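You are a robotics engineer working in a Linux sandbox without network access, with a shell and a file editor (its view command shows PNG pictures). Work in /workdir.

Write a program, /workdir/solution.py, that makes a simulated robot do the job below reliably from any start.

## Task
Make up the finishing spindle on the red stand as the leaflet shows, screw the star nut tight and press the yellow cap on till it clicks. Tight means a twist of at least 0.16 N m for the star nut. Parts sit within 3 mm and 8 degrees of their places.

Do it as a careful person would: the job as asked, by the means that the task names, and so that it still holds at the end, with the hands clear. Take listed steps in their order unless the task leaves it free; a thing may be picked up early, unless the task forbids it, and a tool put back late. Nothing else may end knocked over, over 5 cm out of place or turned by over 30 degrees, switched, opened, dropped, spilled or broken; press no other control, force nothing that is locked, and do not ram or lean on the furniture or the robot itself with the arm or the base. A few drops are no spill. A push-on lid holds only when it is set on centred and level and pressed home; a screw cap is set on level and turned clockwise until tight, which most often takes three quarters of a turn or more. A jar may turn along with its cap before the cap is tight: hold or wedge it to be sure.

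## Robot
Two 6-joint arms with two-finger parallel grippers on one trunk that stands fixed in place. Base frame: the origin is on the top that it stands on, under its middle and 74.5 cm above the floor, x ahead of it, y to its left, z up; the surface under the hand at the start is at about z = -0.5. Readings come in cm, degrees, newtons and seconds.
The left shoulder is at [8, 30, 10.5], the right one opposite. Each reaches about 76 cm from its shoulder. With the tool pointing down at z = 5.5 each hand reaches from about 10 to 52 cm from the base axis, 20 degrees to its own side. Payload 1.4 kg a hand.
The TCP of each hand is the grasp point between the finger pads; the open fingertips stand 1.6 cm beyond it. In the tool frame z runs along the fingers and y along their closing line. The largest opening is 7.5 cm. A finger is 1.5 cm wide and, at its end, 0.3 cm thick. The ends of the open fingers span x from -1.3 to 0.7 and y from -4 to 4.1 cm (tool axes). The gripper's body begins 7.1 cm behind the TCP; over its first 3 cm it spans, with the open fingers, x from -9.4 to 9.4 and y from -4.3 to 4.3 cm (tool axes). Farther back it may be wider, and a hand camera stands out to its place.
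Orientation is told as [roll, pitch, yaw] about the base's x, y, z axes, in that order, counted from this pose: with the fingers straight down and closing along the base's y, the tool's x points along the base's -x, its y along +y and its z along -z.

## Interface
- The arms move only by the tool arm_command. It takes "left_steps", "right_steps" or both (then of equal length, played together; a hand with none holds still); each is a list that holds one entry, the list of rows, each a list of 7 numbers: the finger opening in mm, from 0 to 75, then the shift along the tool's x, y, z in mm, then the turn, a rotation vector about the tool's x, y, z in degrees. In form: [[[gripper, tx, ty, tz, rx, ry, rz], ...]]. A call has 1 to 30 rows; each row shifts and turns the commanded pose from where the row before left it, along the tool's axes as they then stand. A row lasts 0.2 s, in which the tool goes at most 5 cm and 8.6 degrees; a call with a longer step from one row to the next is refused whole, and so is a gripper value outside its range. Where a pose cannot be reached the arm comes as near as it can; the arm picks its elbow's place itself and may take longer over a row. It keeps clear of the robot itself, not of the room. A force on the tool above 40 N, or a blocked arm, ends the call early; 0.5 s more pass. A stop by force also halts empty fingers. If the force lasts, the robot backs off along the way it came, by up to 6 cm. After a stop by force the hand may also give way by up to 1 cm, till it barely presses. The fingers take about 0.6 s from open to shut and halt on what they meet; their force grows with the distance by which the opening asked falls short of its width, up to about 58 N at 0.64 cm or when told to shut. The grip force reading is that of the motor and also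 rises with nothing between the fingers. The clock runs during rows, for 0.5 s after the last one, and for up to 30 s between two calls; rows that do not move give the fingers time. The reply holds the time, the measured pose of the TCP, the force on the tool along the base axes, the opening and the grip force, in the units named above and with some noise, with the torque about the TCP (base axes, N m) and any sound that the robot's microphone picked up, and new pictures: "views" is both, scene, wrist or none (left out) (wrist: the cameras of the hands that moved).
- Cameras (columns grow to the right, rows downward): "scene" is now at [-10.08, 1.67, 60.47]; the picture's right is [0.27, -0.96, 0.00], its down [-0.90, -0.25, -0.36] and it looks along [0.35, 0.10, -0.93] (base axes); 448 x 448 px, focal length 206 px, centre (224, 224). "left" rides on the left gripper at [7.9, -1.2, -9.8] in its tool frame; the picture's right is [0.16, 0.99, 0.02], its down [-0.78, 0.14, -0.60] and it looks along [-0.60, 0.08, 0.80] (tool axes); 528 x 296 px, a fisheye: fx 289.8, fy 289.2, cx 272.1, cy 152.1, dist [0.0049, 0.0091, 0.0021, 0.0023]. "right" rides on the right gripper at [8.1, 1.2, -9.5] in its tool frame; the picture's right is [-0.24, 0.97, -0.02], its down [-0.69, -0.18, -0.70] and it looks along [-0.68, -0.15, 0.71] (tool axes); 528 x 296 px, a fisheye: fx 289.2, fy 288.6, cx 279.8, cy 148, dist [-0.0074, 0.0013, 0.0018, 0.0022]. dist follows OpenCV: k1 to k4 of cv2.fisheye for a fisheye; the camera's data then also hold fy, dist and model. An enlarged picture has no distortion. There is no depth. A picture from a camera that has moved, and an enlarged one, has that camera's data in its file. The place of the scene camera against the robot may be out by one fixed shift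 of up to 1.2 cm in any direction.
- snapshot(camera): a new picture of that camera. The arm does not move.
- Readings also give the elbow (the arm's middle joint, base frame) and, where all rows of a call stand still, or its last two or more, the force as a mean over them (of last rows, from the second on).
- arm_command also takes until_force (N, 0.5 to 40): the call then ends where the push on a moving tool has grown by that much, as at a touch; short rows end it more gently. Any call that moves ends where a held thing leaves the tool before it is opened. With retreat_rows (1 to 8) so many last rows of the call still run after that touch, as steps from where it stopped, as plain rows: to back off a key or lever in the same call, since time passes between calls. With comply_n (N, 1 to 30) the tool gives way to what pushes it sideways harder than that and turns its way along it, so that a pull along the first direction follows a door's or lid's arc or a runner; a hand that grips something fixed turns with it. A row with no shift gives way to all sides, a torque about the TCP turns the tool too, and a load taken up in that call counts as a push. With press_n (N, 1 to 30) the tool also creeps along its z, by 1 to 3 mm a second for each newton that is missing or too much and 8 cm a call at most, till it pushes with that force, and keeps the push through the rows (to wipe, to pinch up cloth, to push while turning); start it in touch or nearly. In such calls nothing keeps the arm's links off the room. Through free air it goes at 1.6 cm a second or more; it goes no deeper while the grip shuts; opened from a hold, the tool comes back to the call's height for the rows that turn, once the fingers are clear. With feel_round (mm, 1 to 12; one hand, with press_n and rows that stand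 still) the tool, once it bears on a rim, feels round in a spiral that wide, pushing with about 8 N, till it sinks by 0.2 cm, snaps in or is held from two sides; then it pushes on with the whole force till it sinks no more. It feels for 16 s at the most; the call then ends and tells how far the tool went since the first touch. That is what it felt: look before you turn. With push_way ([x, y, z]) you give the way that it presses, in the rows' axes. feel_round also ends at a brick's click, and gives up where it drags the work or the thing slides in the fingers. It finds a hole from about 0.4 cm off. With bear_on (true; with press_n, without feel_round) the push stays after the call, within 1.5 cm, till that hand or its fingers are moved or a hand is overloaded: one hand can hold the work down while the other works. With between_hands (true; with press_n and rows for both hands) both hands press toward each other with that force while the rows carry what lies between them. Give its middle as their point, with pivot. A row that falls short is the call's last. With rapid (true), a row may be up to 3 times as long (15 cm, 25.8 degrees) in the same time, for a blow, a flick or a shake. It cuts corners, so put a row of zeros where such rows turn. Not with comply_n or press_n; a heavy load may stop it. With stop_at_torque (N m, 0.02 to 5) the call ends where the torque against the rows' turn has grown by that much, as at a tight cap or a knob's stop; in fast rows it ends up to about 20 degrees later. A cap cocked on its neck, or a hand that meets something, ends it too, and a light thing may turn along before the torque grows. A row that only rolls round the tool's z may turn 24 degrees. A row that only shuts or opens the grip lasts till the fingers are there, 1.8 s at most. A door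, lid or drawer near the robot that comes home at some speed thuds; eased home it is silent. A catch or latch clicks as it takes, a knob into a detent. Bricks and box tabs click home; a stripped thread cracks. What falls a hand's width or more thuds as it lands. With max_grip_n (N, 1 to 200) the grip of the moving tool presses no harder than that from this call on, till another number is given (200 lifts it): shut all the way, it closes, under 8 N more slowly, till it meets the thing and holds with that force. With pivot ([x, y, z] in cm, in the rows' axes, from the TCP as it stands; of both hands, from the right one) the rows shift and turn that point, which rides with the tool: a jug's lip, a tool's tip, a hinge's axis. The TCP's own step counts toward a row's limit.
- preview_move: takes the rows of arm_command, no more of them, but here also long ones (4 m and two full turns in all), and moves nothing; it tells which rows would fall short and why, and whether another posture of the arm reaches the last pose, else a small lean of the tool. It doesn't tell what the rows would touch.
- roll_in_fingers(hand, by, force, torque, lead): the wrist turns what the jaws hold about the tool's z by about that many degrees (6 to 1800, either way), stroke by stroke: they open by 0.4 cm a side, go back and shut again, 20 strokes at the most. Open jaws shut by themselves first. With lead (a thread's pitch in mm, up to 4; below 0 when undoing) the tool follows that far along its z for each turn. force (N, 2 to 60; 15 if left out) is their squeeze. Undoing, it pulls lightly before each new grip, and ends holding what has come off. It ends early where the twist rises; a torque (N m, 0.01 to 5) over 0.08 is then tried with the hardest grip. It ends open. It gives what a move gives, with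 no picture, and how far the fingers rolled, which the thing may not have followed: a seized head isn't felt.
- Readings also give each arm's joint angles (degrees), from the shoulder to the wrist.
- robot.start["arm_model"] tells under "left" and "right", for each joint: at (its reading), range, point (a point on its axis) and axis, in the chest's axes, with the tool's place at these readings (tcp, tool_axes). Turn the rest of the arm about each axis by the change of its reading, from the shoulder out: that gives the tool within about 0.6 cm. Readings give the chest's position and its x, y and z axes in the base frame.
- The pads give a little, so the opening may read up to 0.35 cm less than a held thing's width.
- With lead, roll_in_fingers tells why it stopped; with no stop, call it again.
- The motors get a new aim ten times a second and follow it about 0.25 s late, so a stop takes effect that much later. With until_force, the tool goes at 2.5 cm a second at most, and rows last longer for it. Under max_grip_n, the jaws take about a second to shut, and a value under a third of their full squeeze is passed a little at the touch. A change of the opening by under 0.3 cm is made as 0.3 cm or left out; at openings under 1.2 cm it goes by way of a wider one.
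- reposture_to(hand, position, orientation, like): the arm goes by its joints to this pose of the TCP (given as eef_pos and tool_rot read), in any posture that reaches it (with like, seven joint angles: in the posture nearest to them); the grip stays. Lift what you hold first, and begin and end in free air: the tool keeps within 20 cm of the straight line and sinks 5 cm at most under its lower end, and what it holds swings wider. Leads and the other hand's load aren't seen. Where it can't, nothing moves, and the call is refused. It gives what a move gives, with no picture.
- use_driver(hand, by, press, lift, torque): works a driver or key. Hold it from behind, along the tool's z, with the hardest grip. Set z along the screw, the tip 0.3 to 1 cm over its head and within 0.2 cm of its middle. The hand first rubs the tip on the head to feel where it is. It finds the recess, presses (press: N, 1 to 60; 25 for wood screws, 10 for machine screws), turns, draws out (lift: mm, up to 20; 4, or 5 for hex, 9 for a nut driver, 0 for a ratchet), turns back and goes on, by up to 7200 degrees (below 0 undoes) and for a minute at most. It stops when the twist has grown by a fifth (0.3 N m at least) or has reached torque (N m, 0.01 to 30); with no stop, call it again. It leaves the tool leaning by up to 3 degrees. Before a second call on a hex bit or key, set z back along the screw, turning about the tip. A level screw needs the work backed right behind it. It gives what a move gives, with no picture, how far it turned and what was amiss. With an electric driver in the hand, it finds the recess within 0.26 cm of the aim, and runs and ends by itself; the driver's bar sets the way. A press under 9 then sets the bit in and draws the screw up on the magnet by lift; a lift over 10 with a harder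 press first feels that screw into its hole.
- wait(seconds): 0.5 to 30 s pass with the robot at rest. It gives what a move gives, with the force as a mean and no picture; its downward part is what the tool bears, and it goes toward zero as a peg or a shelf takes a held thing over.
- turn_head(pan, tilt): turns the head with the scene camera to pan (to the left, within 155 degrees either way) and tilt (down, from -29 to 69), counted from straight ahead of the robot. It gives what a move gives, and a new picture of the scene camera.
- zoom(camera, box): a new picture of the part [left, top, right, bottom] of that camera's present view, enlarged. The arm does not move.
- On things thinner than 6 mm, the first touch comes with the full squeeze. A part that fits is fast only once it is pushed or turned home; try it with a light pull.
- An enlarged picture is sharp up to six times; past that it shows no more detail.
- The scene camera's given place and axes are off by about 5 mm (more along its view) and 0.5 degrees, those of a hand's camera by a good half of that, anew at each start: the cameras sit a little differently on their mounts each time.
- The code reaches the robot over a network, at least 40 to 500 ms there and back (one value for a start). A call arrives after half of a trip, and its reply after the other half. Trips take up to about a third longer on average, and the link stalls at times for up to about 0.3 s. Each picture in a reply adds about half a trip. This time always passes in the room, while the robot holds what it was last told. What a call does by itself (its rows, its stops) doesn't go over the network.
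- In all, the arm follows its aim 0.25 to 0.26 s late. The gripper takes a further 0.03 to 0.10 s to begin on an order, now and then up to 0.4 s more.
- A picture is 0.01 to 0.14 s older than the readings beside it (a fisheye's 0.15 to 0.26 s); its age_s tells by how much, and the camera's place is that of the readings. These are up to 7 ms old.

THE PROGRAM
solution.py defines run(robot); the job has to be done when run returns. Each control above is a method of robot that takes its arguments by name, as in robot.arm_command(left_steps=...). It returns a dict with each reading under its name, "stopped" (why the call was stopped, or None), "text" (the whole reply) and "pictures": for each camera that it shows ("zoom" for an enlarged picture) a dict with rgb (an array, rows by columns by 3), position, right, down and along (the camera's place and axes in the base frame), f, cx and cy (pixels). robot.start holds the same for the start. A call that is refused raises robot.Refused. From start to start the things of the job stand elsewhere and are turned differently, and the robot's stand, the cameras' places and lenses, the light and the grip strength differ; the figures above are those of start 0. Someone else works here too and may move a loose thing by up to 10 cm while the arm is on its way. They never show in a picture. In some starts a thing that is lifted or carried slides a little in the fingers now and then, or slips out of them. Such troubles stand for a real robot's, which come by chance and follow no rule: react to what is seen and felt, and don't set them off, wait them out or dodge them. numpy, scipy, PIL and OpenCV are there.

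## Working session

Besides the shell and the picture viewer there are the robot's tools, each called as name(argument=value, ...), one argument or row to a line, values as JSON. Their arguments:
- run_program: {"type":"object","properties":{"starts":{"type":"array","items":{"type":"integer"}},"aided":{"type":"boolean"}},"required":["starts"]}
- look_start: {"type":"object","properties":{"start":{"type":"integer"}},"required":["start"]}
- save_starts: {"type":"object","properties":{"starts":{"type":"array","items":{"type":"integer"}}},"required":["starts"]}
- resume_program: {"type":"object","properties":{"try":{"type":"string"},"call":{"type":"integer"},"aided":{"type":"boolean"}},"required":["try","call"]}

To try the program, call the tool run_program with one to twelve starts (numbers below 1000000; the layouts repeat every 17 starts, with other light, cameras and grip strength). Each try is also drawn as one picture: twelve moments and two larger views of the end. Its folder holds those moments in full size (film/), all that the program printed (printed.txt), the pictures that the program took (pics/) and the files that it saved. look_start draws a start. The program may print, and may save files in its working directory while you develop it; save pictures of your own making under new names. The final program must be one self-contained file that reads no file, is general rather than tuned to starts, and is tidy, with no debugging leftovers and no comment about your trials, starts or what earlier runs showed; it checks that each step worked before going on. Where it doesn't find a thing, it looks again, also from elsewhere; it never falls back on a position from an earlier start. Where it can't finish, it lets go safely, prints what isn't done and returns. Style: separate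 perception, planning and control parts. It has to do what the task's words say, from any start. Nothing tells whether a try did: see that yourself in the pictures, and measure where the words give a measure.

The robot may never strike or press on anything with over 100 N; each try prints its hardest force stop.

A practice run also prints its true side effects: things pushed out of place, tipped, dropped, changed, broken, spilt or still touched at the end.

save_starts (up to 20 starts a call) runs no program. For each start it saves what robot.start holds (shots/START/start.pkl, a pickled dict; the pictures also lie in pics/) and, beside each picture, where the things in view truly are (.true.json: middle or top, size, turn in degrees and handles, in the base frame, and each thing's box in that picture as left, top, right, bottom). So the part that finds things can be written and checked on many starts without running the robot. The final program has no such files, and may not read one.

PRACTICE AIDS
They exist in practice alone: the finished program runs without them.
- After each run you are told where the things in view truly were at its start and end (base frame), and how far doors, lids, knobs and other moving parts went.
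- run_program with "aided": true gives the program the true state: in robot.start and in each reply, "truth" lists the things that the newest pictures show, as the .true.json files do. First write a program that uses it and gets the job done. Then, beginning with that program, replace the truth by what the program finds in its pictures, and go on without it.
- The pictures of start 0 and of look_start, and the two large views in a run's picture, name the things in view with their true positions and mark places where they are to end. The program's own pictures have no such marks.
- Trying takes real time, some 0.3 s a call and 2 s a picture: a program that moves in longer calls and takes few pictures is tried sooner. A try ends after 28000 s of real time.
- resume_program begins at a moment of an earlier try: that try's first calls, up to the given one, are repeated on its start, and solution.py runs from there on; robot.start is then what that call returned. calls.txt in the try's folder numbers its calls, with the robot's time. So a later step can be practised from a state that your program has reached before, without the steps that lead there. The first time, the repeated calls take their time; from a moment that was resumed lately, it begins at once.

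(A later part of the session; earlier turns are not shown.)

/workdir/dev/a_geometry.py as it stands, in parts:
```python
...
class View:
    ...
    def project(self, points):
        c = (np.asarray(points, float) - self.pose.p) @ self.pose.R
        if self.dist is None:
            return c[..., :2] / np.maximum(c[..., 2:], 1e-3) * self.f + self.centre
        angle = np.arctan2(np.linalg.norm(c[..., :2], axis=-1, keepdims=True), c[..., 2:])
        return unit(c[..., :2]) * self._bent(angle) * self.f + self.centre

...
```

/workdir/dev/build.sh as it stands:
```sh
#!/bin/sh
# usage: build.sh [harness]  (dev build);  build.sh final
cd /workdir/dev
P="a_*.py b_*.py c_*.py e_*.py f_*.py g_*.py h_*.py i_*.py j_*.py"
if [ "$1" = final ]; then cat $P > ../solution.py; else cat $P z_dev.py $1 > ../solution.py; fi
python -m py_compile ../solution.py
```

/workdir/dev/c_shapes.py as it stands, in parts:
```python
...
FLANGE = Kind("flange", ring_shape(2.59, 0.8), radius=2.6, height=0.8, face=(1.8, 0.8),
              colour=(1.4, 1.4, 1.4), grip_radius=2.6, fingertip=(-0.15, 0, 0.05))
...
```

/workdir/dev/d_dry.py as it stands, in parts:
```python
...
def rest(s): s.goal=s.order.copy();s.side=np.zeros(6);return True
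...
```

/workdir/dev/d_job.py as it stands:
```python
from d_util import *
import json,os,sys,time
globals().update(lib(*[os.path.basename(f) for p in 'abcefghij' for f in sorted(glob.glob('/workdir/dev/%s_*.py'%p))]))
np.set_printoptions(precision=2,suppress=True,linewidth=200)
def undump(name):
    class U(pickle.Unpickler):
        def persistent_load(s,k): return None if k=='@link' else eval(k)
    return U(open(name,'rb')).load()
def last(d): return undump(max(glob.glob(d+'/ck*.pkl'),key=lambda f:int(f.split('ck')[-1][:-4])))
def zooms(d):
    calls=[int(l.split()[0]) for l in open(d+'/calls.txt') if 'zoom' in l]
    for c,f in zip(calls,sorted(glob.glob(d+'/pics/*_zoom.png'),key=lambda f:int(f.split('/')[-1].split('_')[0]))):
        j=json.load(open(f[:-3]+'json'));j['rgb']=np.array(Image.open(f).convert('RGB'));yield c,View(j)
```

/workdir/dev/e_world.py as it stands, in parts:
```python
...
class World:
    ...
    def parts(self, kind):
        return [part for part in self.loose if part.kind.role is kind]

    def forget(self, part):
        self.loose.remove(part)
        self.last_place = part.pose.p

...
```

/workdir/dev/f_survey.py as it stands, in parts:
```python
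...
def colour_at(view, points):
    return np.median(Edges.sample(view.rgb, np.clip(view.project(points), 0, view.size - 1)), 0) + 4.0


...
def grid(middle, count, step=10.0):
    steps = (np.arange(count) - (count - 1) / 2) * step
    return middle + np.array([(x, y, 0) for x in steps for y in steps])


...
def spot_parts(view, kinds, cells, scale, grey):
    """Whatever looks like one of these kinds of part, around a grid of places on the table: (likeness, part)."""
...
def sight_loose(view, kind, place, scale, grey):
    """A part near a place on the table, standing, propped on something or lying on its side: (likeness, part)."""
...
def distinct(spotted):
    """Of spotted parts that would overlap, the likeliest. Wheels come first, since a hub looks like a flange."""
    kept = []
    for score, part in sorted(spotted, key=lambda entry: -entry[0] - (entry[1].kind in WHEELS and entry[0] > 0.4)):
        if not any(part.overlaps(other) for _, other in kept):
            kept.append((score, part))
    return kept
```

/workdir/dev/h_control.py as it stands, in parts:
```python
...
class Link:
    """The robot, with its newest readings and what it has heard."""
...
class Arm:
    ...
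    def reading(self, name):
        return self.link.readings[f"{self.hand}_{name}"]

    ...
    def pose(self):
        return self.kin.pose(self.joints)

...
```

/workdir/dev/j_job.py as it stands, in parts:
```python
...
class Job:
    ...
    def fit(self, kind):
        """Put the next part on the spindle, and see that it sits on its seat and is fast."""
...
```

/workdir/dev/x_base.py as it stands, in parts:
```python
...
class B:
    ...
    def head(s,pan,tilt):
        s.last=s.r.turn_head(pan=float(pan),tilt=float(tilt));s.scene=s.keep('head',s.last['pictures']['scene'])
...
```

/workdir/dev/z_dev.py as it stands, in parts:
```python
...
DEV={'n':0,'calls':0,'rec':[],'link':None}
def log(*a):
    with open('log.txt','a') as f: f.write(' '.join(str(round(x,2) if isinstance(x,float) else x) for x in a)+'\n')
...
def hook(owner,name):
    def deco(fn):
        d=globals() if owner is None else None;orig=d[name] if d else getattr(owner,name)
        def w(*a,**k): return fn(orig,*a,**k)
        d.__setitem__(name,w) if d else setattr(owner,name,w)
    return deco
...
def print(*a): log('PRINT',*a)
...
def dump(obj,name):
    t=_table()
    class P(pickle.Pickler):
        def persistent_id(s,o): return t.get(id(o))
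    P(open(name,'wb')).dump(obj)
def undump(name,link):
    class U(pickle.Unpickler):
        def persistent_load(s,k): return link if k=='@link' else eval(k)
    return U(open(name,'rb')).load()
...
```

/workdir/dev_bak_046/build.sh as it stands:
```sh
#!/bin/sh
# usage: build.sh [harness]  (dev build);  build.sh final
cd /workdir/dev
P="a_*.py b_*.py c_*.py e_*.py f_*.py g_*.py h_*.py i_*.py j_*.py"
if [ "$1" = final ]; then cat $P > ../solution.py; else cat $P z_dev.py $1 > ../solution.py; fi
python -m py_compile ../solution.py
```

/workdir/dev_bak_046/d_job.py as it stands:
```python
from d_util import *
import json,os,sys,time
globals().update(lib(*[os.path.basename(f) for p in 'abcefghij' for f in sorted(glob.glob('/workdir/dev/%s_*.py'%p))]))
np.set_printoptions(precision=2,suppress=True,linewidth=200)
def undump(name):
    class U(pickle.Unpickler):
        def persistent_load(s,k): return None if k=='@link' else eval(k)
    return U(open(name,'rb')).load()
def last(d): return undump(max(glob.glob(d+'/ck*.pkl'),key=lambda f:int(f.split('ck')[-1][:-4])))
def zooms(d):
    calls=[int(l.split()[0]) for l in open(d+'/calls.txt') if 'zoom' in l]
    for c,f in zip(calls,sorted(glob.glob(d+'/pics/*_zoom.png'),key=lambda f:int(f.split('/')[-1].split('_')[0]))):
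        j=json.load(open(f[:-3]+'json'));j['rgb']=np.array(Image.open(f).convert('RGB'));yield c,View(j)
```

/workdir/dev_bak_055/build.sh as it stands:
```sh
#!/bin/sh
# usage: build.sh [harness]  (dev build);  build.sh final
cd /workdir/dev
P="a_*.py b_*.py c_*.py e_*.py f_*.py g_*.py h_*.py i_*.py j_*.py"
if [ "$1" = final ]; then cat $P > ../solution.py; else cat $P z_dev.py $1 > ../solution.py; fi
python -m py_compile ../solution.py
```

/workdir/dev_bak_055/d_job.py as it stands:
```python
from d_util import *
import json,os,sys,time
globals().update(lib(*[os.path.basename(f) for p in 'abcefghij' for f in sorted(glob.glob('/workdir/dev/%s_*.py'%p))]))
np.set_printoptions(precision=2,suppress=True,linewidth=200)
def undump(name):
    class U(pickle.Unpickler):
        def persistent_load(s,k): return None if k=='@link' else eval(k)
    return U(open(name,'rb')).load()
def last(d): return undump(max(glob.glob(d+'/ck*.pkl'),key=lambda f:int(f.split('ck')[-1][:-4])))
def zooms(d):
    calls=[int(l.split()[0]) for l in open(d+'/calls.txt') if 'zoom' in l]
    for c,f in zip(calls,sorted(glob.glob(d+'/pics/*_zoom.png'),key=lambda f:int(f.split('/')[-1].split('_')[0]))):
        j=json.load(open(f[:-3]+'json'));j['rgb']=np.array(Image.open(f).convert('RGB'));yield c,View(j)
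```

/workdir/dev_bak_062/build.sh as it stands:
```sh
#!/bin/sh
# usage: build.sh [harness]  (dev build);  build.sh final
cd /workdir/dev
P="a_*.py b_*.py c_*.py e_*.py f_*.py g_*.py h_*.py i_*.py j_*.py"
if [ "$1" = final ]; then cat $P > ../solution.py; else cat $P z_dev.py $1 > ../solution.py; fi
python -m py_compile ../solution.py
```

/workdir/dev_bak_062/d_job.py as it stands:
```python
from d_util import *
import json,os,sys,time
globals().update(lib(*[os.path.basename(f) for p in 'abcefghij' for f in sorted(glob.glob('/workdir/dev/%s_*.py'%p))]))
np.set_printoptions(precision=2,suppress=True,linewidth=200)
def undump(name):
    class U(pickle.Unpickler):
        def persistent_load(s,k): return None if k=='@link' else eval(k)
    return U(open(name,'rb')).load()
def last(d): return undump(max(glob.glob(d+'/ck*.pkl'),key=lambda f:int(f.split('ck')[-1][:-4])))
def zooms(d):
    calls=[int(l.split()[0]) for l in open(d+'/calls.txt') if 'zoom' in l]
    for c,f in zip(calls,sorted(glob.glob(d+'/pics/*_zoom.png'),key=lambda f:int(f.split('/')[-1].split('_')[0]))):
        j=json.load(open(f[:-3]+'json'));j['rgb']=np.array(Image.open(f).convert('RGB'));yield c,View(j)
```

```bash
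cd /workdir && cat dev/b_fitting.py dev/f_sight.py
```

```text
# ======================================================================================
# Perception: shapes and how they are fitted to the edges in a picture
# ======================================================================================


def polygon(radius, corners, start=0.0, at=(0.0, 0.0)):
    return radius * heading(start + np.arange(corners) * 360.0 / corners)[:, :2] + at


def lifted(points, z):
    return np.column_stack([points, np.full(len(points), float(z))])


def hidden_by(planes, points, eye):
    """Which lines of sight from points to eye pass through a convex solid."""
    depth = points @ planes[:, :3].T + planes[:, 3] + 0.01
    slope = (eye - points) @ planes[:, :3].T
    cross = -depth / np.where(np.abs(slope) < 1e-9, 1e-9, slope)
    enter = np.where(slope < 0, cross, 0).max(1)
    leave = np.where(slope >= 0, cross, 1).min(1)
    return np.maximum(enter, 0) < np.minimum(leave, 1)


class Shape:
    """Convex solids about an upright axis, and the edges that a camera can see on them."""

    def __init__(self):
        self.solids, self.sides, self.edges = [], [], []

    def line(self, a, b, count):
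        share = (np.arange(count)[:, None] + 0.5) / count
        self.edges.append(np.hstack([a + share * (b - a), np.tile((b - a) / count, (count, 1))]))
        return self

    def loop(self, corners, z, count):
        corners = lifted(corners, z)
        for a, b in zip(corners, np.roll(corners, -1, 0)):
            self.line(a, b, count)
        return self

    def circle(self, radius, z, count, at=(0.0, 0.0), arc=(0.0, 360.0)):
        step = (arc[1] - arc[0]) / count
        angles = arc[0] + (np.arange(count) + 0.5) * step
        self.edges.append(np.hstack([radius * heading(angles) + [*at, z],
                                     radius * np.radians(step) * heading(angles + 90)]))
        return self

    def block(self, lower, z0, upper, z1, count=0):
        lower, upper = lifted(lower, z0), lifted(upper, z1)
        self.solids.append(np.unique(ConvexHull(np.vstack([lower, upper])).equations.round(6), axis=0))
        for a, b in zip(lower, upper) if count else ():
            self.line(a, b, count)
        return self

    def barrel(self, r0, z0, r1, z1, count=0, at=(0.0, 0.0)):
        if count:
            self.sides.append((np.array([*at, 0.0]), r0, z0, r1, z1, count))
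        return self.block(polygon(r0, 24, at=at), z0, polygon(r1, 24, at=at), z1)

    def add(self, other, z):
        self.solids += [planes - np.outer(planes[:, 2], [0, 0, 0, z]) for planes in other.solids]
        self.sides += [(at, r0, z0 + z, r1, z1 + z, count) for at, r0, z0, r1, z1, count in other.sides]
        self.edges += [edges + [0, 0, z, 0, 0, 0] for edges in other.edges]
        return self

    def all_edges(self, eye):
        edges = list(self.edges)
        for at, r0, z0, r1, z1, count in self.sides:
            sight = eye - at
            cosine = (r0 + (r1 - r0) * (sight[2] - z0) / (z1 - z0)) / max(np.hypot(*sight[:2]), 1e-6)
            share = (np.arange(count)[:, None] + 0.5) / count
            for sign in (-1, 1):
                out = heading(bearing(sight) + sign * np.degrees(np.arccos(np.clip(cosine, -1, 1))))
                a, b = at + r0 * out + z0 * UP, at + r1 * out + z1 * UP
                along = (b - a) / count * (abs(cosine) < 1)
                edges.append(np.hstack([a + share * (b - a), np.tile(along, (count, 1))]))
        return np.vstack(edges)

    def visible(self, points, eye):
        seen = np.ones(len(points), bool)
        for planes in self.solids:
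            seen[seen] = ~hidden_by(planes, points[seen], eye)
        return seen

    def outline(self, eye):
        """Points on the visible edges, and the stretch of edge that each stands for."""
        edges = self.all_edges(eye)
        edges = edges[self.visible(edges[:, :3], eye)]
        return edges[:, :3], edges[:, 3:]


class ToppledShape:
    """A shape that is turned over into a frame. An end that is seen edge-on counts as a single line."""

    def __init__(self, shape, frame):
        self.shape, self.frame = shape, frame

    def outline(self, eye):
        eye = self.frame.inverse()(eye)
        points, along = self.shape.outline(eye)
        aside = 0.12 * np.linalg.norm(eye) * UP
        clear = self.shape.visible(points, eye + aside) & self.shape.visible(points, eye - aside)
        return self.frame(points[clear]), along[clear] @ self.frame.R.T


@dataclass
class Sighting:
    """A shape where a picture shows it. Support is the share of its outline that lies on edges."""

    shape: Shape
    pose: Pose
    scale: float
    support: float = 0.0

    def point(self, z):
        return self.pose.p + self.pose.axis * z * self.scale

    def nudged(self, step):
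        pose = self.pose.turned(step[3:6], self.pose.p).shifted(step[:3])
        return replace(self, pose=pose, scale=self.scale * (1 + step[6]))


class Edges:
    """The edges in one view."""

    def __init__(self, view, blur=1.0):
        self.view = view
        tone = cv2.GaussianBlur(view.rgb.astype(np.float32), (0, 0), blur)
        level = 32 * (cv2.GaussianBlur(tone, (0, 0), 7) + 25)
        self.gx, self.gy = cv2.Scharr(tone, -1, 1, 0) / level, cv2.Scharr(tone, -1, 0, 1) / level
        xx, yy, xy = (self.gx ** 2).sum(2), (self.gy ** 2).sum(2), (self.gx * self.gy).sum(2)
        self.floor = max(3.5 * np.sqrt(np.percentile(xx + yy, 35)), 0.012 / blur)
        strongest = cv2.dilate(xx + yy, np.ones((2 * int(blur + 0.5) + 1,) * 2, np.uint8))
        self.grain = np.dstack([xx - yy, 2 * xy]) / (0.5 * (xx + yy + strongest) + self.floor ** 2)[..., None]

    def trace(self, sighting, border=2):
        """The visible outline: points, pixels, normals in the picture and lengths in pixels."""
        view = self.view
        points, along = sighting.shape.outline(sighting.pose.inverse()(view.pose.p) / sighting.scale)
        points, along = sighting.pose(points * sighting.scale), along * sighting.scale @ sighting.pose.R.T
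        pixels = view.project(points)
        tangent = view.project(points + along / 2) - view.project(points - along / 2)
        length = np.linalg.norm(tangent, axis=1)
        keep = view.shows(pixels, border) & (length > 1e-3)
        return points[keep], pixels[keep], unit(tangent[keep, ::-1] * [1, -1]), length[keep]

    @staticmethod
    def sample(image, pixels):
        flat = pixels.astype(np.float32).reshape(1, -1, 2)
        values = [cv2.remap(image, flat[:, first:first + 32000], None, cv2.INTER_LINEAR)
                  for first in range(0, flat.shape[1], 32000)]
        return np.concatenate(values, 1).reshape(pixels.shape[:-1] + image.shape[2:])

    @staticmethod
    def doubled(normals):
        return np.column_stack([normals[:, 0] ** 2 - normals[:, 1] ** 2, 2 * normals[:, 0] * normals[:, 1]])

    def rated(self, sighting):
        _, pixels, normals, length = self.trace(sighting)
        if len(pixels) < 12:
            return replace(sighting, support=0.0)
        agreement = (self.sample(self.grain, pixels) * self.doubled(normals)).sum(1)
        return replace(sighting, support=float(np.average(agreement, weights=np.sqrt(length))))

    def slid(self, sighting, reach, level=False):
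        """The sighting moved across the view, by up to reach, to where its outline matches best."""
        points, pixels, normals, length = self.trace(sighting, -60)
        if len(pixels) < 12:
            return replace(sighting, support=0.0)
        middle = points.mean(0)
        span = int(min(reach * self.view.pixels_per_cm(middle), 220)) + 1
        pad = span + 61
        grain = [cv2.copyMakeBorder(self.grain[..., k], pad, pad, pad, pad, cv2.BORDER_CONSTANT) for k in (0, 1)]
        weights = self.doubled(normals) * (np.sqrt(length) / np.sqrt(length).sum())[:, None]
        score = np.zeros((2 * span + 1,) * 2, np.float32)
        for (u, v), weight in zip(np.rint(pixels).astype(int) + pad - span, weights):
            for k in (0, 1):
                cv2.scaleAdd(grain[k][v:v + 2 * span + 1, u:u + 2 * span + 1], weight[k], score, score)
        _, best, _, place = cv2.minMaxLoc(score)
        pixel = self.view.project(middle) + np.array(place) - span
        if level:
            moved = self.view.on_level(pixel, middle[2])
        else:
            moved = self.view.pose.p + self.view.rays(pixel) * np.linalg.norm(middle - self.view.pose.p)
        return replace(sighting, pose=sighting.pose.shifted(moved - middle), support=best)

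    def offsets(self, pixels, normals, reach):
        """How far along each normal the nearest clear edge lies, and how clear it is."""
        steps = np.arange(-reach - 0.5, reach + 0.75, 0.5)
        across = pixels[:, None] + steps[:, None] * normals[:, None]
        tangents = normals[:, None, ::-1] * [1, -1]
        gx, gy = (sum(self.sample(g, across + k * tangents) for k in (-1.5, 0, 1.5)) / 3 for g in (self.gx, self.gy))
        nx, ny = normals[:, None, :1], normals[:, None, 1:]
        rise = np.linalg.norm(gx * nx + gy * ny, axis=2)
        skew = np.linalg.norm(gx * ny - gy * nx, axis=2)[:, 1:-1]
        before, here, after = rise[:, :-2], rise[:, 1:-1], rise[:, 2:]
        clear = here ** 2 / (here ** 2 + self.floor ** 2 + 9 * skew ** 2) * ((here >= before) & (here > after))
        pick = (clear * np.sqrt(here) * np.exp(-(steps[1:-1] / reach) ** 2)).argmax(1)
        before, here, after, clear = (a[np.arange(len(pick)), pick] for a in (before, here, after, clear))
        fine = 0.25 * (after - before) / np.maximum(2 * here - before - after, 1e-9)
        return steps[1:-1][pick] + np.clip(fine, -0.25, 0.25), clear

    def equations(self, sighting, reach):
        """Weighted linear equations for the step (shift, turn, growth) that puts the outline on the edges."""
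        points, pixels, normals, length = self.trace(sighting)
        if len(pixels) < 12:
            return np.zeros((0, 7)), np.zeros(0)
        offset, clear = self.offsets(pixels, normals, reach)
        pull = np.stack([((self.view.project(points + 1e-3 * e) - pixels) * normals).sum(1) / 1e-3
                         for e in np.eye(3)], 1)
        arm = points - sighting.pose.p
        rows = np.column_stack([pull, np.radians(np.cross(arm, pull)), (arm * pull).sum(1)])
        weight = clear * np.sqrt(np.minimum(length / 4, 1) / (1 + (offset / (0.35 * reach)) ** 2)) / 0.6
        return rows * weight[:, None], offset * weight


def refine(sighting, pictures, freedom, reaches=(4, 3, 2, 2, 1.5, 1.5)):
    """Fit a sighting to the edges of some pictures. Freedom: likely error in x, y, z, the turns and the scale."""
    freedom = np.asarray(freedom, float)
    total = np.zeros(7)
    for reach in reaches:
        rows, offsets = (np.concatenate(a) for a in zip(*(edges.equations(sighting, reach) for edges in pictures)))
        rows = rows * freedom
        step = np.linalg.solve(rows.T @ rows + np.eye(7), rows.T @ offsets - total)
        total += step
        sighting = sighting.nudged(step * freedom)
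    return replace(sighting, support=float(np.mean([edges.rated(sighting).support for edges in pictures])))


def best_of(sightings):
    return max(sightings, key=lambda sighting: sighting.support)


def search(view, guesses, reach, freedom, level=False, doubt=lambda found: 0):
    """Slide every guess over a half-size picture, then fit the most promising ones at full size."""
    coarse, fine = Edges(view.halved()), Edges(view)
    rough = [coarse.slid(guess, reach, level) for guess in guesses]
    rough.sort(key=lambda found: doubt(found) - found.support)
    return best_of([refine(refine(found, [coarse], freedom, (5, 4, 3, 2)), [fine], freedom)
                    for found in rough[:4 + len(rough) // 8]])


def variations(guess, view, depths=(0,), nods=(0,), leans=(0,), spins=(0,)):
    """A guess nearer and farther, tipped towards the camera and sideways, and spun about its axis."""
    ray = unit(guess.pose.p - view.pose.p)
    across = unit(np.cross(ray, guess.pose.axis))
    ahead = np.cross(guess.pose.axis, across)
    return [guess.nudged([*(depth * ray), *(nod * across + lean * ahead + spin * guess.pose.axis), 0])
            for depth, nod, lean, spin in itertools.product(depths, nods, leans, spins)]


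# ======================================================================================
# Perception: close views from a hand's camera
# ======================================================================================


def sight_fingers(view, opening):
    guess = Sighting(fingers_shape(opening), Pose(np.zeros(3)), 1.0)
    edges = Edges(view, blur=0.8)
    found = best_of([refine(edges.slid(near, 0.7), [edges], [0.3, 0.3, 0.3, 0, 0, 0, 0])
                     for near in variations(guess, view, depths=(-1, -0.5, 0, 0.5, 1))])
    return found if found.support > 0.45 else guess


def sight_close(view, guess, doubt, spins=(0,)):
    """A thing that stands within about doubt (cm) of the guess."""
    depths = np.linspace(-doubt, doubt, 2 * int(doubt / 0.6) + 1 + 2 * (doubt < 0.6))
    leans = (-4, 0, 4) if doubt > 2 else (0,)
    freedom = [1, 1, 1, 0.5 + doubt, 0.5 + doubt, 4, 0]
    return search(view, variations(guess, view, depths, leans, leans, spins), doubt + 0.5, freedom)


def sight_bore(view, wheel):
    """The wheel, spun about its axis until its six-sided bore fits the picture."""
    edges = [Edges(view, blur=0.8)]
    bores = variations(replace(wheel, shape=BORE), view, spins=range(-30, 30, 6))
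    bore = best_of([refine(guess, edges, [0.05, 0.05, 0.05, 0, 0, 5, 0], (3, 2, 1.5)) for guess in bores])
    return Edges(view).rated(wheel.nudged([0, 0, 0, *(wrap(bore.pose.yaw - wheel.pose.yaw) * wheel.pose.axis), 0]))


def sight_held(view, guess, closing_line):
    """A part in the fingers, where it may have slid or swivelled, though not along their closing line."""
    spins = (-12, 0, 12) if guess.shape is NUT.shape else (0,)
    freedom = [1, 1, 1, 4, 4, 4, 0]
    unmoved = search(view, variations(guess, view, (-0.4, 0, 0.4), (-4, 0, 4), spins=spins), 0.4, freedom)
    moved = search(view, variations(guess, view, (-1, -0.5, 0, 0.5, 1), range(-16, 17, 4), spins=spins), 1.5, freedom,
                   doubt=lambda found: abs((found.pose.p - guess.pose.p) @ closing_line) > 0.5)
    return moved if moved.support > unmoved.support + 0.03 else unmoved
```

```bash
cd /workdir && cat dev/e_world.py; sed -n 60,149p dev/c_shapes.py; grep -n "def look" -A22 dev/h_control.py | head -80
```

```text
# ======================================================================================
# Perception: what is known of the bench, and of the robot's own errors
# ======================================================================================


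@dataclass(eq=False)
class Part:
    """A loose part. Its lookout is the parked arms' swing and the head's pan with which it can be seen, if any."""

    kind: Kind
    pose: Pose
    lookout: tuple = (0, 0)
    turn_known: bool = False
    askew: bool = False

    def overlaps(self, other):
        """Whether the other part rules this one out. Only a wheel is taken to lie on other things."""
        least = 4 * (other.kind in WHEELS) if self.kind in WHEELS else 0.85 * (self.kind.radius + other.kind.radius)
        return np.linalg.norm((self.pose.p - other.pose.p)[:2]) < least


@dataclass
class World:
    """The stand's x axis points at a corner of its shaft. Stand and parts share one scale.

    Mishaps holds the hand and its joint angles for each time that the step in hand went wrong.
    """

    stand: Pose
    scale: float
    leaflet: Sighting = None
    loose: list = field(default_factory=list)
    stack: list = field(default_factory=list)
    mishaps: list = field(default_factory=list)
    last_place: np.ndarray = None

    @property
    def table(self):
        return self.stand.p[2]

    @property
    def tip(self):
        return self.stand.p + TIP * self.scale * UP

    @property
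    def seat(self):
        """Where the next part comes to rest."""
        return self.stand.p + (COLLAR + sum(kind.height for kind in self.stack)) * self.scale * UP

    @property
    def tops(self):
        """The middle of each stacked part's top."""
        return [self.stand.p + (COLLAR + z) * self.scale * UP for z in np.cumsum([kind.height for kind in self.stack])]

    def parts(self, kind):
        return [part for part in self.loose if part.kind.role is kind]

    def forget(self, part):
        self.loose.remove(part)
        self.last_place = part.pose.p

    def behind_leaflet(self, point, eye):
        a, b = self.leaflet.pose.inverse()([point, eye]) / self.leaflet.scale
        x, y, _ = a + (b - a) * a[2] / (a[2] - b[2])
        return a[2] * b[2] < 0 and abs(x) < 0.5 and 0 < y < LEAFLET_SIZE[1]

    def hides(self, point, eye):
        """Whether the leaflet or the stack lies in the line of sight."""
        for kind, top in zip(self.stack, self.tops):
            share = (top[2] - point[2]) / (eye[2] - point[2])
            if 0.1 < share < 1 and np.linalg.norm(point + share * (eye - point) - top) < kind.radius:
                return True
        return self.behind_leaflet(point, eye)

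    def crowding(self, place, radius):
        """How far, in all, loose parts reach into a circle on the table."""
        return sum(max(radius + part.kind.radius - np.linalg.norm((place - part.pose.p)[:2]), 0) for part in self.loose)

    def vacant(self, place, radius):
        by_the_stand = np.linalg.norm(place - self.stand.p) < radius + 12
        return not (by_the_stand or self.crowding(place, radius) or self.behind_leaflet(place, self.tip))

    def relative(self, point):
        return (point - self.stand.p) / self.scale

    def correct(self, stand, scale):
        """Adopt a better place and size of the stand; all that was found relative to it goes along."""
        for thing in self.loose + [self.leaflet]:
            thing.pose = Pose(stand.p + scale * self.relative(thing.pose.p), thing.pose.R)
        self.leaflet.scale *= scale / self.scale
        self.stand, self.scale = stand, scale


class Calibration:
    """Reconciles the hand cameras' sightings with the scene camera's.

    Unknown are the stand's place, turn and scale, and for each arm the offsets of its joints and their sag.
    The stand's square plate leaves open a quarter turn, which the close views of its shaft decide.
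    """

    SPREAD = np.array([5, 5, 1, 1.5, 0.1] + 2 * [2.5, 2, 2.5, 2.5, 2.5, 2.5, 0.8, 0.8, 0.8])
    ON_TABLE = np.array([0.45, 0.45, 0.1, 0.6, 0.6, np.inf])
    ON_SHAFT = np.array([0.08, 0.08, 0.08, 1.0, 1.0, 1.5])
    ON_STACK = np.array([0.08, 0.08, 0.12, 1.0, 1.0, np.inf])

    def __init__(self, world, scene_camera):
        self.world = world
        self.begin(scene_camera)

    def begin(self, scene_camera):
        """Start out from the stand as the scene camera saw it from this place."""
        world = self.world
        self.scene_camera, self.scene_relative = scene_camera, world.relative(scene_camera)
        self.prior = np.concatenate([world.stand.p, [world.stand.yaw, world.scale], np.zeros(18)])
        self.values = self.prior.copy()
        self.records = {hand: [] for hand in HANDS}

    def scene_shift(self, values=None):
        values = self.values if values is None else values
        return values[:3] + values[4] * self.scene_relative - self.scene_camera

    def joint_error(self, hand, q, values=None):
        """True less read joint angles."""
        own = (self.values if values is None else values)[5:].reshape(2, 9)[HANDS.index(hand)]
        leans = np.sin(np.radians(np.cumsum(q[..., 1:4], -1)))
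        loads = leans @ np.array([[0.7, 0, 0], [0.5, 0.8, 0], [0.2, 0.3, 1]])
        return own[:6] + (loads * own[6:]) @ np.eye(6)[1:4]

    def misfit(self, values):
        rows = []
        for hand in (hand for hand in HANDS if self.records[hand]):
            q, eye, sight, axes, landmark, spread = map(np.array, zip(*self.records[hand]))
            *_, tcp, R = ARMS[hand].chain(q + self.joint_error(hand, q, values))
            place = tcp + np.einsum("nij,nj->ni", R, eye + values[4] * sight) - values[:3] - values[4] * landmark
            axes = R @ axes
            spin = wrap(bearing(axes[..., 0]) - values[3], 60)
            rows.append(np.column_stack([place, np.degrees(axes[:, :2, 2]), spin]) / spread)
        change = values - self.prior
        change[3] = wrap(change[3], 90)
        return np.concatenate([change / self.SPREAD, self.scene_shift(values) / 0.8, *np.vstack(rows)])

    def learn(self, hand, q, eye, seen, landmark, spread):
        """Take in a sighting (seen, and the eye that saw it, in the tool frame) at the read joint angles q."""
        sight = (seen.p - eye) / self.world.scale
        self.records[hand].append((q, eye, sight, seen.R, self.world.relative(landmark), spread))
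        turned = self.values + 90 * np.eye(len(self.values))[3]
        self.values = min(self.values, turned, key=lambda values: np.abs(self.misfit(values)).sum().round(3))
        for round_ in range(5):
            misfit = self.misfit(self.values)
            weight = 1 / np.sqrt(1 + (misfit / 3) ** 2 * (round_ > 0))
            weight[:len(self.prior) + 3] = 1
            slopes = np.column_stack([(self.misfit(self.values + 1e-3 * step) - misfit) / 1e-3
                                      for step in np.diag(self.SPREAD)])
            self.values -= self.SPREAD * np.linalg.lstsq(slopes * weight[:, None], misfit * weight, rcond=None)[0]
        self.world.correct(Pose(self.values[:3].copy(), turn(2, self.values[3])), self.values[4])
                        [0.52, 0.02, 1.58], [-0.59, 0.0, 1.47], [-3.1, 0.09, -1.28]]) + [0, opening / 2, 0]
    shape = Shape()
    for finger in (corners, corners * [1, -1, 1]):
        for a, b, count in zip(finger, finger[1:], (14, 10, 10, 4, 8, 14)):
            shape.line(a, b, count)
    return shape


def leaflet_shape():
    """The leaflet's border and the lines between its panels, one unit wide, from the middle of its lower edge."""
    shape = Shape().loop(on_leaflet(np.array([[0, 0], [1, 0], [1, 1], [0, 1]]))[:, :2], 0, 40)
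    for across in PANEL_COLUMNS[1:-1]:
        shape.line(*on_leaflet(np.array([[across, PANEL_ROWS[0]], [across, PANEL_ROWS[-1]]])), 20)
    for down in PANEL_ROWS[:-1]:
        shape.line(*on_leaflet(np.array([[PANEL_COLUMNS[0], down], [PANEL_COLUMNS[-1], down]])), 20)
    return shape


def on_leaflet(shares):
    """Points in the leaflet's frame for shares of the page's width and height, counted from its upper left corner."""
    return np.stack([shares[..., 0] - 0.5, 1 - shares[..., 1], 0 * shares[..., 0]], -1) * LEAFLET_SIZE


@dataclass(frozen=True, eq=False)
class Kind:
    """A kind of part at nominal size, with its origin in the middle of its underside.

    At face (radius, height) it has its colour, relative to the mat's grey.
    It is gripped across grip_radius, with the fingers' lowest corner at fingertip, best with them leaning by tilt.
    If it is not round, such grips repeat with a period (degrees).
    A toppled kind is the upright one, turned over by tumble.
    """

    name: str
    shape: Shape
    radius: float
    height: float
    face: tuple
    colour: tuple
    grip_radius: float
    fingertip: tuple
    tilt: float = 36
    period: int = 0
    force: float = 45
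    upright: "Kind" = None
    tumble: int = 0

    @property
    def role(self):
        return self.upright or self

    def toppled(self, tumble):
        """The kind on its side (90), with its top towards x, or upside down (180)."""
        lying, R = tumble == 90, turn(1, tumble) @ turn(2, 30)
        height = 2 * self.grip_radius if lying else self.height
        shape = ToppledShape(self.shape, Pose((height * UP - self.height * R[:, 2]) / 2, R))
        return replace(self, shape=shape, height=height, grip_radius=self.radius, fingertip=(0, 0, height / 2 - 0.7),
                       radius=np.hypot(self.radius, lying * self.height / 2), period=180 if lying else self.period,
                       face=(0.6, 0.85 * height) if lying else (0.9, height), upright=self, tumble=tumble)

    def guesses(self, place, scale):
        """The part at a place, turned in all the ways that make it look different."""
        yaws = range(0, 360, 24) if self.tumble == 90 else range(0, 60, 10) if self.role is NUT else (0,)
        return [Sighting(self.shape, Pose(place, turn(2, yaw)), scale) for yaw in yaws]


COLLAR, SHOULDER, TIP = 3.0, 19.4, 23.03
FLANGE = Kind("flange", ring_shape(2.59, 0.8), radius=2.6, height=0.8, face=(1.8, 0.8),
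              colour=(1.4, 1.4, 1.4), grip_radius=2.6, fingertip=(-0.15, 0, 0.05))
SHORT_SPACER = Kind("short spacer", ring_shape(1.69, 1.4), radius=1.7, height=1.4, face=(1.35, 1.4),
                    colour=(1.5, 1.25, 0.55), grip_radius=1.7, fingertip=(-0.2, 0, 0.1))
LONG_SPACER = Kind("long spacer", ring_shape(1.69, 2.2), radius=1.7, height=2.2, face=(1.35, 2.2),
                   colour=(0.4, 0.65, 1.3), grip_radius=1.7, fingertip=(-0.2, 0, 0.5))
DRUM = Kind("scouring drum", wheel_shape(5.0, 4.6), radius=5.0, height=3.8, face=(3.9, 2.2),
            colour=(1.6, 1.6, 1.7), grip_radius=2.1, fingertip=(-0.2, 0, 2.35), period=60)
BRISTLE = Kind("bristle wheel", wheel_shape(5.95, 5.7), radius=6.0, height=3.8, face=(4.6, 2.2),
               colour=(0.3, 0.25, 0.25), grip_radius=2.1, fingertip=(-0.2, 0, 2.35), period=60)
MOP = Kind("calico mop", wheel_shape(5.63, 5.3), radius=5.6, height=3.8, face=(4.3, 2.2),
           colour=(1.5, 1.5, 1.35), grip_radius=2.1, fingertip=(-0.2, 0, 2.35), period=60)
NUT = Kind("star nut", nut_shape(), radius=2.4, height=2.0, face=(1.1, 2.0),
           colour=(0.33, 0.33, 0.35), grip_radius=2.1, fingertip=(0.0, 0, 0.2), tilt=32, period=60)
CAP = Kind("thread cap", cap_shape(), radius=1.1, height=2.0, face=(0.5, 2.0),
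           colour=(1.55, 1.3, 0.4), grip_radius=1.1, fingertip=(-0.2, 0, 0.35), tilt=26, force=15)
WHEELS = (DRUM, BRISTLE, MOP)
TOPPLED = [kind.toppled(90) for kind in (SHORT_SPACER, LONG_SPACER, CAP, NUT)] + [CAP.toppled(180), NUT.toppled(180)]
STAND, BORE = stand_shape(), Shape().loop(polygon(1.01, 6), 3.8, 8)
LEAFLET_SIZE = np.array([1.0, 0.714, 0.0])
LEAFLET_SLOPE = 60.0
PANEL_COLUMNS, PANEL_ROWS = np.linspace(0.02, 0.98, 5), np.linspace(0.1, 0.98, 4)
LEAFLET = leaflet_shape()
54:    def look(self, points, margin, pan=0):
55-        """An enlarged picture of some points with a margin (cm) around them."""
56-        view, middle = self.face(pan), np.mean(points, 0)
57-        pixels = view.project(points)
58-        low, high = pixels.min(0), pixels.max(0)
59-        half = (high - low).max() / 2 + margin * view.pixels_per_cm(middle)
60-        return self.placed(self.link.zoom("scene", view, (low + high) / 2, half))
61-
62-
63-class Arm:
64-    """One arm. Friction makes each joint stop short of its order, so orders lead by the lag last seen that way."""
65-
66-    FRICTION = np.array([0.5, 1.0, 1.1, 1.3, 0.9, 0.7])
67-    BACKLASH = np.array([0.16, 0.04, 0.03, 0.1, 0.18, 0.1])
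68-    STIFFNESS = np.radians([80, 80, 80, 10, 10, 10])
69-    NOTICED = np.array([0.06, 0.06, 0.06, 0.15, 0.15, 0.4])
70-
71-    def __init__(self, link, hand, calibration):
72-        self.link, self.hand, self.kin, self.calibration = link, hand, ARMS[hand], calibration
73-        self.goal = self.order = self.motors()
74-        self.side = np.zeros(6)
75-        self.lags = np.array([-self.FRICTION, self.FRICTION])
76-        self.opening, self.grasp, self.bumps, self.failed_swings = OPEN, None, 0, 0
--
220:    def look(self, point, size):
221-        """An enlarged picture, about size across, of the surroundings of a point."""
222-        view = self.lens.seen_from(self.pose @ self.lens.pose)
223-        half = view.f[0] * np.arctan2(size / 2, np.linalg.norm(point - view.pose.p))
224-        return self.link.zoom(self.hand, view, view.project(point), half).seen_from(view.pose)
225-
226-    def learn(self, sighting, landmark, spread):
227-        """Calibrate by a sighting just made; it is returned as it lies after that."""
228-        seen, eye, world = self.pose.inverse() @ sighting.pose, self.lens.pose.p, self.calibration.world
229-        self.calibration.learn(self.hand, self.motors() - self.slack(), eye, seen, landmark, spread)
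230-        seen = Pose(eye + (seen.p - eye) * world.scale / sighting.scale, seen.R)
231-        return replace(sighting, pose=self.pose @ seen, scale=world.scale)
```

```bash
cd /workdir && cat dev/x5.py; dev/build.sh x5.py && echo built
```

```text
@hook(Job,'work')
def _(o,j):
    w=j.world;log(w.stand.p,w.stand.yaw,w.scale,w.leaflet.pose.p,w.leaflet.support,''.join(k.name[:2] for k in j.order),[f.arm.hand for f in j.fitters])
    try: o(j)
    finally: checkpoint(j)
@hook(Fitter,'set_down')
def _(o,s,p): log('   set_down',s.arm.grasp.kind.name,p);o(s,p)
@hook(Fitter,'look_down_on')
def _(o,s,p): log('   hand scan',p);return o(s,p)
@hook(None,'run')
def _(o,robot):
    try: o(robot)
    except Exception: log(traceback.format_exc())
built
```

run_program(
  starts=[613],
)

```text
start 613: the program ran to its end; ended at 1074 s after 628 calls; force stops 0; side effects: none; picture: runs/065_start613/film.png
truly, at the start (base frame, cm): spindle flange middle [47.2, 22.3, 0.1], turned -164.0 degrees; scouring drum middle [19.5, -25.4, 1.6], turned 175.0 degrees; short spacer middle [15.3, 22.3, 0.4], turned 17.0 degrees; bristle wheel middle [25.7, -49.4, 1.6], turned -74.0 degrees; long spacer middle [11.5, -8.4, 0.8], turned 55.0 degrees; calico mop middle [18.9, 37.1, 1.6], turned -89.0 degrees; spindle flange middle [33.1, -21.9, 0.1], turned 42.0 degrees; star nut middle [36.5, 20.0, 0.7], turned 122.0 degrees; thread cap middle [28.6, 11.3, 0.7], turned -34.0 degrees; spindle leaflet middle [57.5, -5.9, 13.0], turned -86.0 degrees; burnishing wax tin middle [59.6, -53.8, 2.7], turned -147.0 degrees; sandal footbed middle [43.0, 70.5, 2.8], turned -6.0 degrees
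truly, at the end (base frame, cm): spindle flange middle [25.5, -4.5, 3.0], turned 155.0 degrees; scouring drum middle [25.5, -4.4, 5.3], turned -156.0 degrees; bristle wheel middle [25.5, -4.4, 10.4], turned 24.0 degrees; calico mop middle [25.5, -4.4, 16.2], turned 144.0 degrees; spindle flange middle [25.5, -4.4, 18.4], turned 85.0 degrees; star nut middle [25.5, -4.4, 19.9], turned 70.0 degrees; thread cap middle [25.5, -4.4, 22.1], turned -54.0 degrees
```

```bash
cd /workdir && grep -n "CHECKPOINT\|=====\|PRINT" runs/065_start613/log.txt | head -40; awk '$2>520 && $2<580' runs/064_start613/calls.txt | head -80 | tr '\n' ';'
```

```text
79:===== flange t97
80:CHECKPOINT 70
131:===== scouring drum t162
132:CHECKPOINT 110
179:===== short spacer t234
180:CHECKPOINT 154
228:===== bristle wheel t301
229:CHECKPOINT 197
274:===== long spacer t364
275:CHECKPOINT 235
321:===== calico mop t418
322:CHECKPOINT 271
366:===== flange t479
367:CHECKPOINT 311
411:===== star nut t529
412:CHECKPOINT 350
639:===== thread cap t999
640:CHECKPOINT 574
705:CHECKPOINT 628
706:PRINT The spindle is made up: the star nut is tight and the cap has clicked.
346 520.5 s arm_command;347 521.3 s reposture_to;348 525.5 s arm_command;349 527.6 s turn_head;350 527.8 s zoom;351 528.0 s zoom;352 528.2 s zoom;353 528.4 s zoom;354 528.7 s zoom;355 528.9 s zoom;356 530.4 s turn_head;357 530.6 s zoom;358 532.4 s turn_head;359 532.5 s zoom;360 535.1 s turn_head;361 535.2 s zoom;362 535.5 s zoom;363 538.8 s turn_head;364 538.9 s zoom;365 539.2 s zoom;366 540.1 s reposture_to;367 546.1 s arm_command;368 546.9 s reposture_to;369 552.9 s arm_command;370 555.1 s turn_head;371 555.2 s zoom;372 555.5 s zoom;373 555.7 s zoom;374 555.9 s zoom;375 556.1 s zoom;376 556.4 s zoom;377 557.9 s turn_head;378 558.0 s zoom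;379 559.8 s turn_head;380 560.0 s zoom;381 562.6 s turn_head;382 562.7 s zoom;383 562.9 s zoom;384 566.2 s turn_head;385 566.4 s zoom;386 566.6 s zoom;387 566.9 s preview_move;388 567.7 s reposture_to;389 573.7 s arm_command;390 573.8 s zoom;391 574.8 s reposture_to;392 579.4 s arm_command;393 579.5 s preview_move;
```

```bash
cd /workdir && sed -n 305,350p runs/064_start613/calls.txt | tr '\n' ';'; cat > dev/x14.py <<'E'
@hook(Fitter,'set_down')
def _(o,s,p): log('   set_down',s.arm.grasp.kind.name,p);o(s,p)
@hook(Fitter,'look_down_on')
def _(o,s,p):
    log('   hand scan',p);v=o(s,p);dump((v,p,s.world),'hs%d.pkl'%DEV['calls']);return v
def run(robot):
    link=Link(robot);DEV['link']=link
    try:
        j=undump('/workdir/runs/065_start613/ck311.pkl',link);w=j.world
        j.surveyor.head.pan=None
        for p in w.parts(FLANGE): w.forget(p)
        for f in j.fitters: f.arm.rest();f.arm.opening=f.arm.reading('grip_width')
        Job.ATTEMPTS=NATT
        j.fit(FLANGE)
        print('is made up')
    except Exception: log(traceback.format_exc())
NATT=1
E
dev/build.sh x14.py
```

```text
305 466.1 s zoom;306 467.7 s arm_command;307 470.5 s arm_command;308 470.6 s zoom;309 473.3 s arm_command;310 474.3 s arm_command;311 476.1 s arm_command;312 476.2 s zoom;313 478.9 s arm_command;314 480.1 s arm_command;315 481.5 s arm_command;316 482.5 s arm_command;317 483.7 s arm_command;318 486.0 s arm_command;319 486.8 s reposture_to;320 492.0 s arm_command;321 492.1 s zoom;322 492.4 s zoom;323 492.8 s preview_move;324 493.6 s reposture_to;325 498.2 s arm_command;326 498.3 s zoom;327 499.3 s reposture_to;328 503.8 s arm_command;329 503.9 s zoom;330 504.2 s zoom;331 504.4 s zoom;332 504.6 s zoom;333 504.9 s zoom;334 505.1 s zoom;335 506.6 s turn_head;336 506.7 s zoom;337 508.5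 s turn_head;338 508.7 s zoom;339 511.2 s turn_head;340 511.4 s zoom;341 511.6 s zoom;342 514.9 s turn_head;343 515.1 s zoom;344 515.3 s zoom;345 516.2 s reposture_to;346 520.5 s arm_command;347 521.3 s reposture_to;348 525.5 s arm_command;349 527.6 s turn_head;350 527.8 s zoom;
```

resume_program(
  try="064_start613",
  call=349,
)

```text
start 613: the program ran to its end; ended at 677 s after 100 calls; force stops 0; side effects: none; picture: runs/066_start613/film.png
truly, at the start (base frame, cm): spindle flange middle [47.2, 22.3, 0.1], turned -164.0 degrees; scouring drum middle [19.5, -25.4, 1.6], turned 175.0 degrees; short spacer middle [15.3, 22.3, 0.4], turned 17.0 degrees; bristle wheel middle [25.7, -49.4, 1.6], turned -74.0 degrees; long spacer middle [11.5, -8.4, 0.8], turned 55.0 degrees; calico mop middle [18.9, 37.1, 1.6], turned -89.0 degrees; spindle flange middle [33.1, -21.9, 0.1], turned 42.0 degrees; star nut middle [36.5, 20.0, 0.7], turned 122.0 degrees; thread cap middle [28.6, 11.3, 0.7], turned -34.0 degrees; spindle leaflet middle [57.5, -5.9, 13.0], turned -86.0 degrees; burnishing wax tin middle [59.6, -53.8, 2.7], turned -147.0 degrees; sandal footbed middle [43.0, 70.5, 2.8], turned -6.0 degrees
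truly, at the end (base frame, cm): spindle flange middle [33.4, -3.0, 0.9], turned 88.0 degrees; scouring drum middle [25.5, -4.4, 5.3], turned -156.0 degrees; bristle wheel middle [25.5, -4.4, 10.4], turned 25.0 degrees; calico mop middle [25.5, -4.5, 16.2], turned 144.0 degrees; star nut middle [36.5, 20.0, 0.7], turned 122.0 degrees; thread cap middle [28.6, 11.3, 0.7], turned -34.0 degrees
```

```bash
cd /workdir && grep -v "swing\|move" runs/066_start613/log.txt | cut -c1-160 | head -40; ls runs/066_start613; cat > dev/d_h1.py <<'E'
from d_job import *
for f in sorted(glob.glob('/workdir/runs/066_start613/hs*.pkl'),key=lambda f:int(f.split('hs')[-1][:-4])):
    view,place,w=undump(f)
    grey=colour_at(view,grid(place,15,2))
    t=time.time();sp=spot_parts(view,[FLANGE],grid(place,5,6),w.scale,grey)
    print(f.split('/')[-1],place,'grey',grey,'cam',view.pose.p,'px',view.project(np.array([33.4,-3,.9])+w.stand.p-[25.5,-4.4,w.stand.p[2]]),'%.1fs'%(time.time()-t))
    for s,p in distinct(sp)[:3]:
        s2,p2=sight_loose(view,FLANGE,np.append(p.pose.p[:2],w.table),w.scale,grey)
        print('   %.2f'%s,p.pose.p,'-> %.2f'%s2,p2.pose.p,p2.askew,p2.pose.axis)
print(w.stand.p,w.stand.yaw,w.scale)
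E
cd dev && python d_h1.py
```

```text
===== flange t529
CHECKPOINT 2
   hand scan [ 33.52 -21.63  -0.14]
   hand scan [ 33.52 -21.63  -0.14]
   hand scan [40.82 -5.95 -0.15]
   hand scan [40.82 -5.95 -0.15]
   hand scan [14.   46.   -0.15]
   hand scan [14.   46.   -0.15]
   hand scan [ 14.   -46.    -0.15]
   hand scan [ 14.   -46.    -0.15]
PRINT Setback: the flange is nowhere to be seen.
    sight 1 on spindle [-0.19  0.05 -0.68] lean [-2.77  0.85] sup 0.48 like 0.39
   on_spindle flange None
Traceback (most recent call last):
  File "solution.py", line 2349, in run
    j.fit(FLANGE)
    ~~~~~^^^^^^^^
  File "solution.py", line 2267, in w
    def w(*a,**k): return fn(orig,*a,**k)
                          ~~^^^^^^^^^^^^^
  File "solution.py", line 2311, in _
    log('=====',k.name,'t%.0f'%DEV['link'].readings['clock']);checkpoint(s);return o(s,k)
                                                                                   ~^^^^^
  File "solution.py", line 2230, in fit
    raise Trouble(f"the {kind.name} could not be put on")
<run_path>.Trouble: the flange could not be put on

calls.txt
ck2.pkl
film
film.png
hs12.pkl
hs76.pkl
hs82.pkl
hs88.pkl
hs95.pkl
log.txt
on001.pkl
pics
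printed.txt
s001.jpg
sights.pkl
solution.py
hs12.pkl [ 33.52 -21.63  -0.14] grey [153. 149. 140.] cam [ 33.83 -12.14  23.13] px [ 222.47 -404.08] 0.1s
   0.08 [ 41.91 -25.44  -0.14] -> 0.10 [ 41.78 -25.21  -0.15] False [0. 0. 1.]
   -0.06 [ 48.49 -36.82  -0.14] -> 0.00 [ 47.23 -35.34   0.69] True [-0.06  0.32  0.95]
   -0.10 [ 21.66 -32.64  -0.15] -> -0.11 [ 21.51 -32.86  -0.15] False [0. 0. 1.]
hs76.pkl [40.82 -5.95 -0.15] grey [149. 145. 136.] cam [ 25.61 -24.08  25.97] px [380.84 167.59] 0.1s
   0.36 [33.85 -2.26 -0.15] -> 0.76 [33.4  -2.87  0.64] True [ 0.3  -0.04  0.95]
   -0.23 [31.89  6.22 -0.14] -> -0.20 [30.57  6.77 -0.15] False [0. 0. 1.]
hs82.pkl [40.82 -5.95 -0.15] grey [140. 135. 123.] cam [28.88 14.12 26.55] px [192.39  17.21] 0.1s
   0.02 [ 52.84 -25.13  -0.15] -> 0.42 [ 53.42 -22.85   1.88] True [-0.78  0.04  0.63]
   -0.14 [ 31.04 -14.86  -0.15] -> -0.12 [ 30.4  -10.76   1.99] True [-0.01 -0.05  1.  ]
hs88.pkl [14.   46.   -0.15] grey [134. 140. 131.] cam [ 5.39 49.4  22.98] px [-82.73 427.84] 0.1s
   0.15 [12.14 37.45 -0.15] -> 0.17 [12.22 37.38 -0.15] False [0. 0. 1.]
   0.10 [ 7.57 39.12 -0.15] -> 0.12 [ 7.35 39.35  0.72] True [-0.22  0.25  0.94]
   -0.17 [29.83 50.79 -0.14] -> -0.18 [31.1  50.57 -0.15] False [0. 0. 1.]
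hs95.pkl [ 14.   -46.    -0.15] grey [176. 170. 159.] cam [ 22.74 -41.98  22.83] px [-2812.68 -3130.43] 0.1s
   0.19 [ -0.75 -36.03  -0.15] -> 0.29 [  3.1  -36.81   1.23] True [-0.53 -0.05  0.85]
   -0.01 [  8.94 -38.61  -0.15] -> 0.03 [  8.78 -38.78   1.07] True [ 0.47 -0.01  0.88]
   -0.21 [ -5.6  -42.09  -0.14] -> -0.15 [ -4.68 -42.13  -0.15] False [0. 0. 1.]
[25.94 -4.11 -0.15] -5.2102630295279875 0.9715905406058429
```

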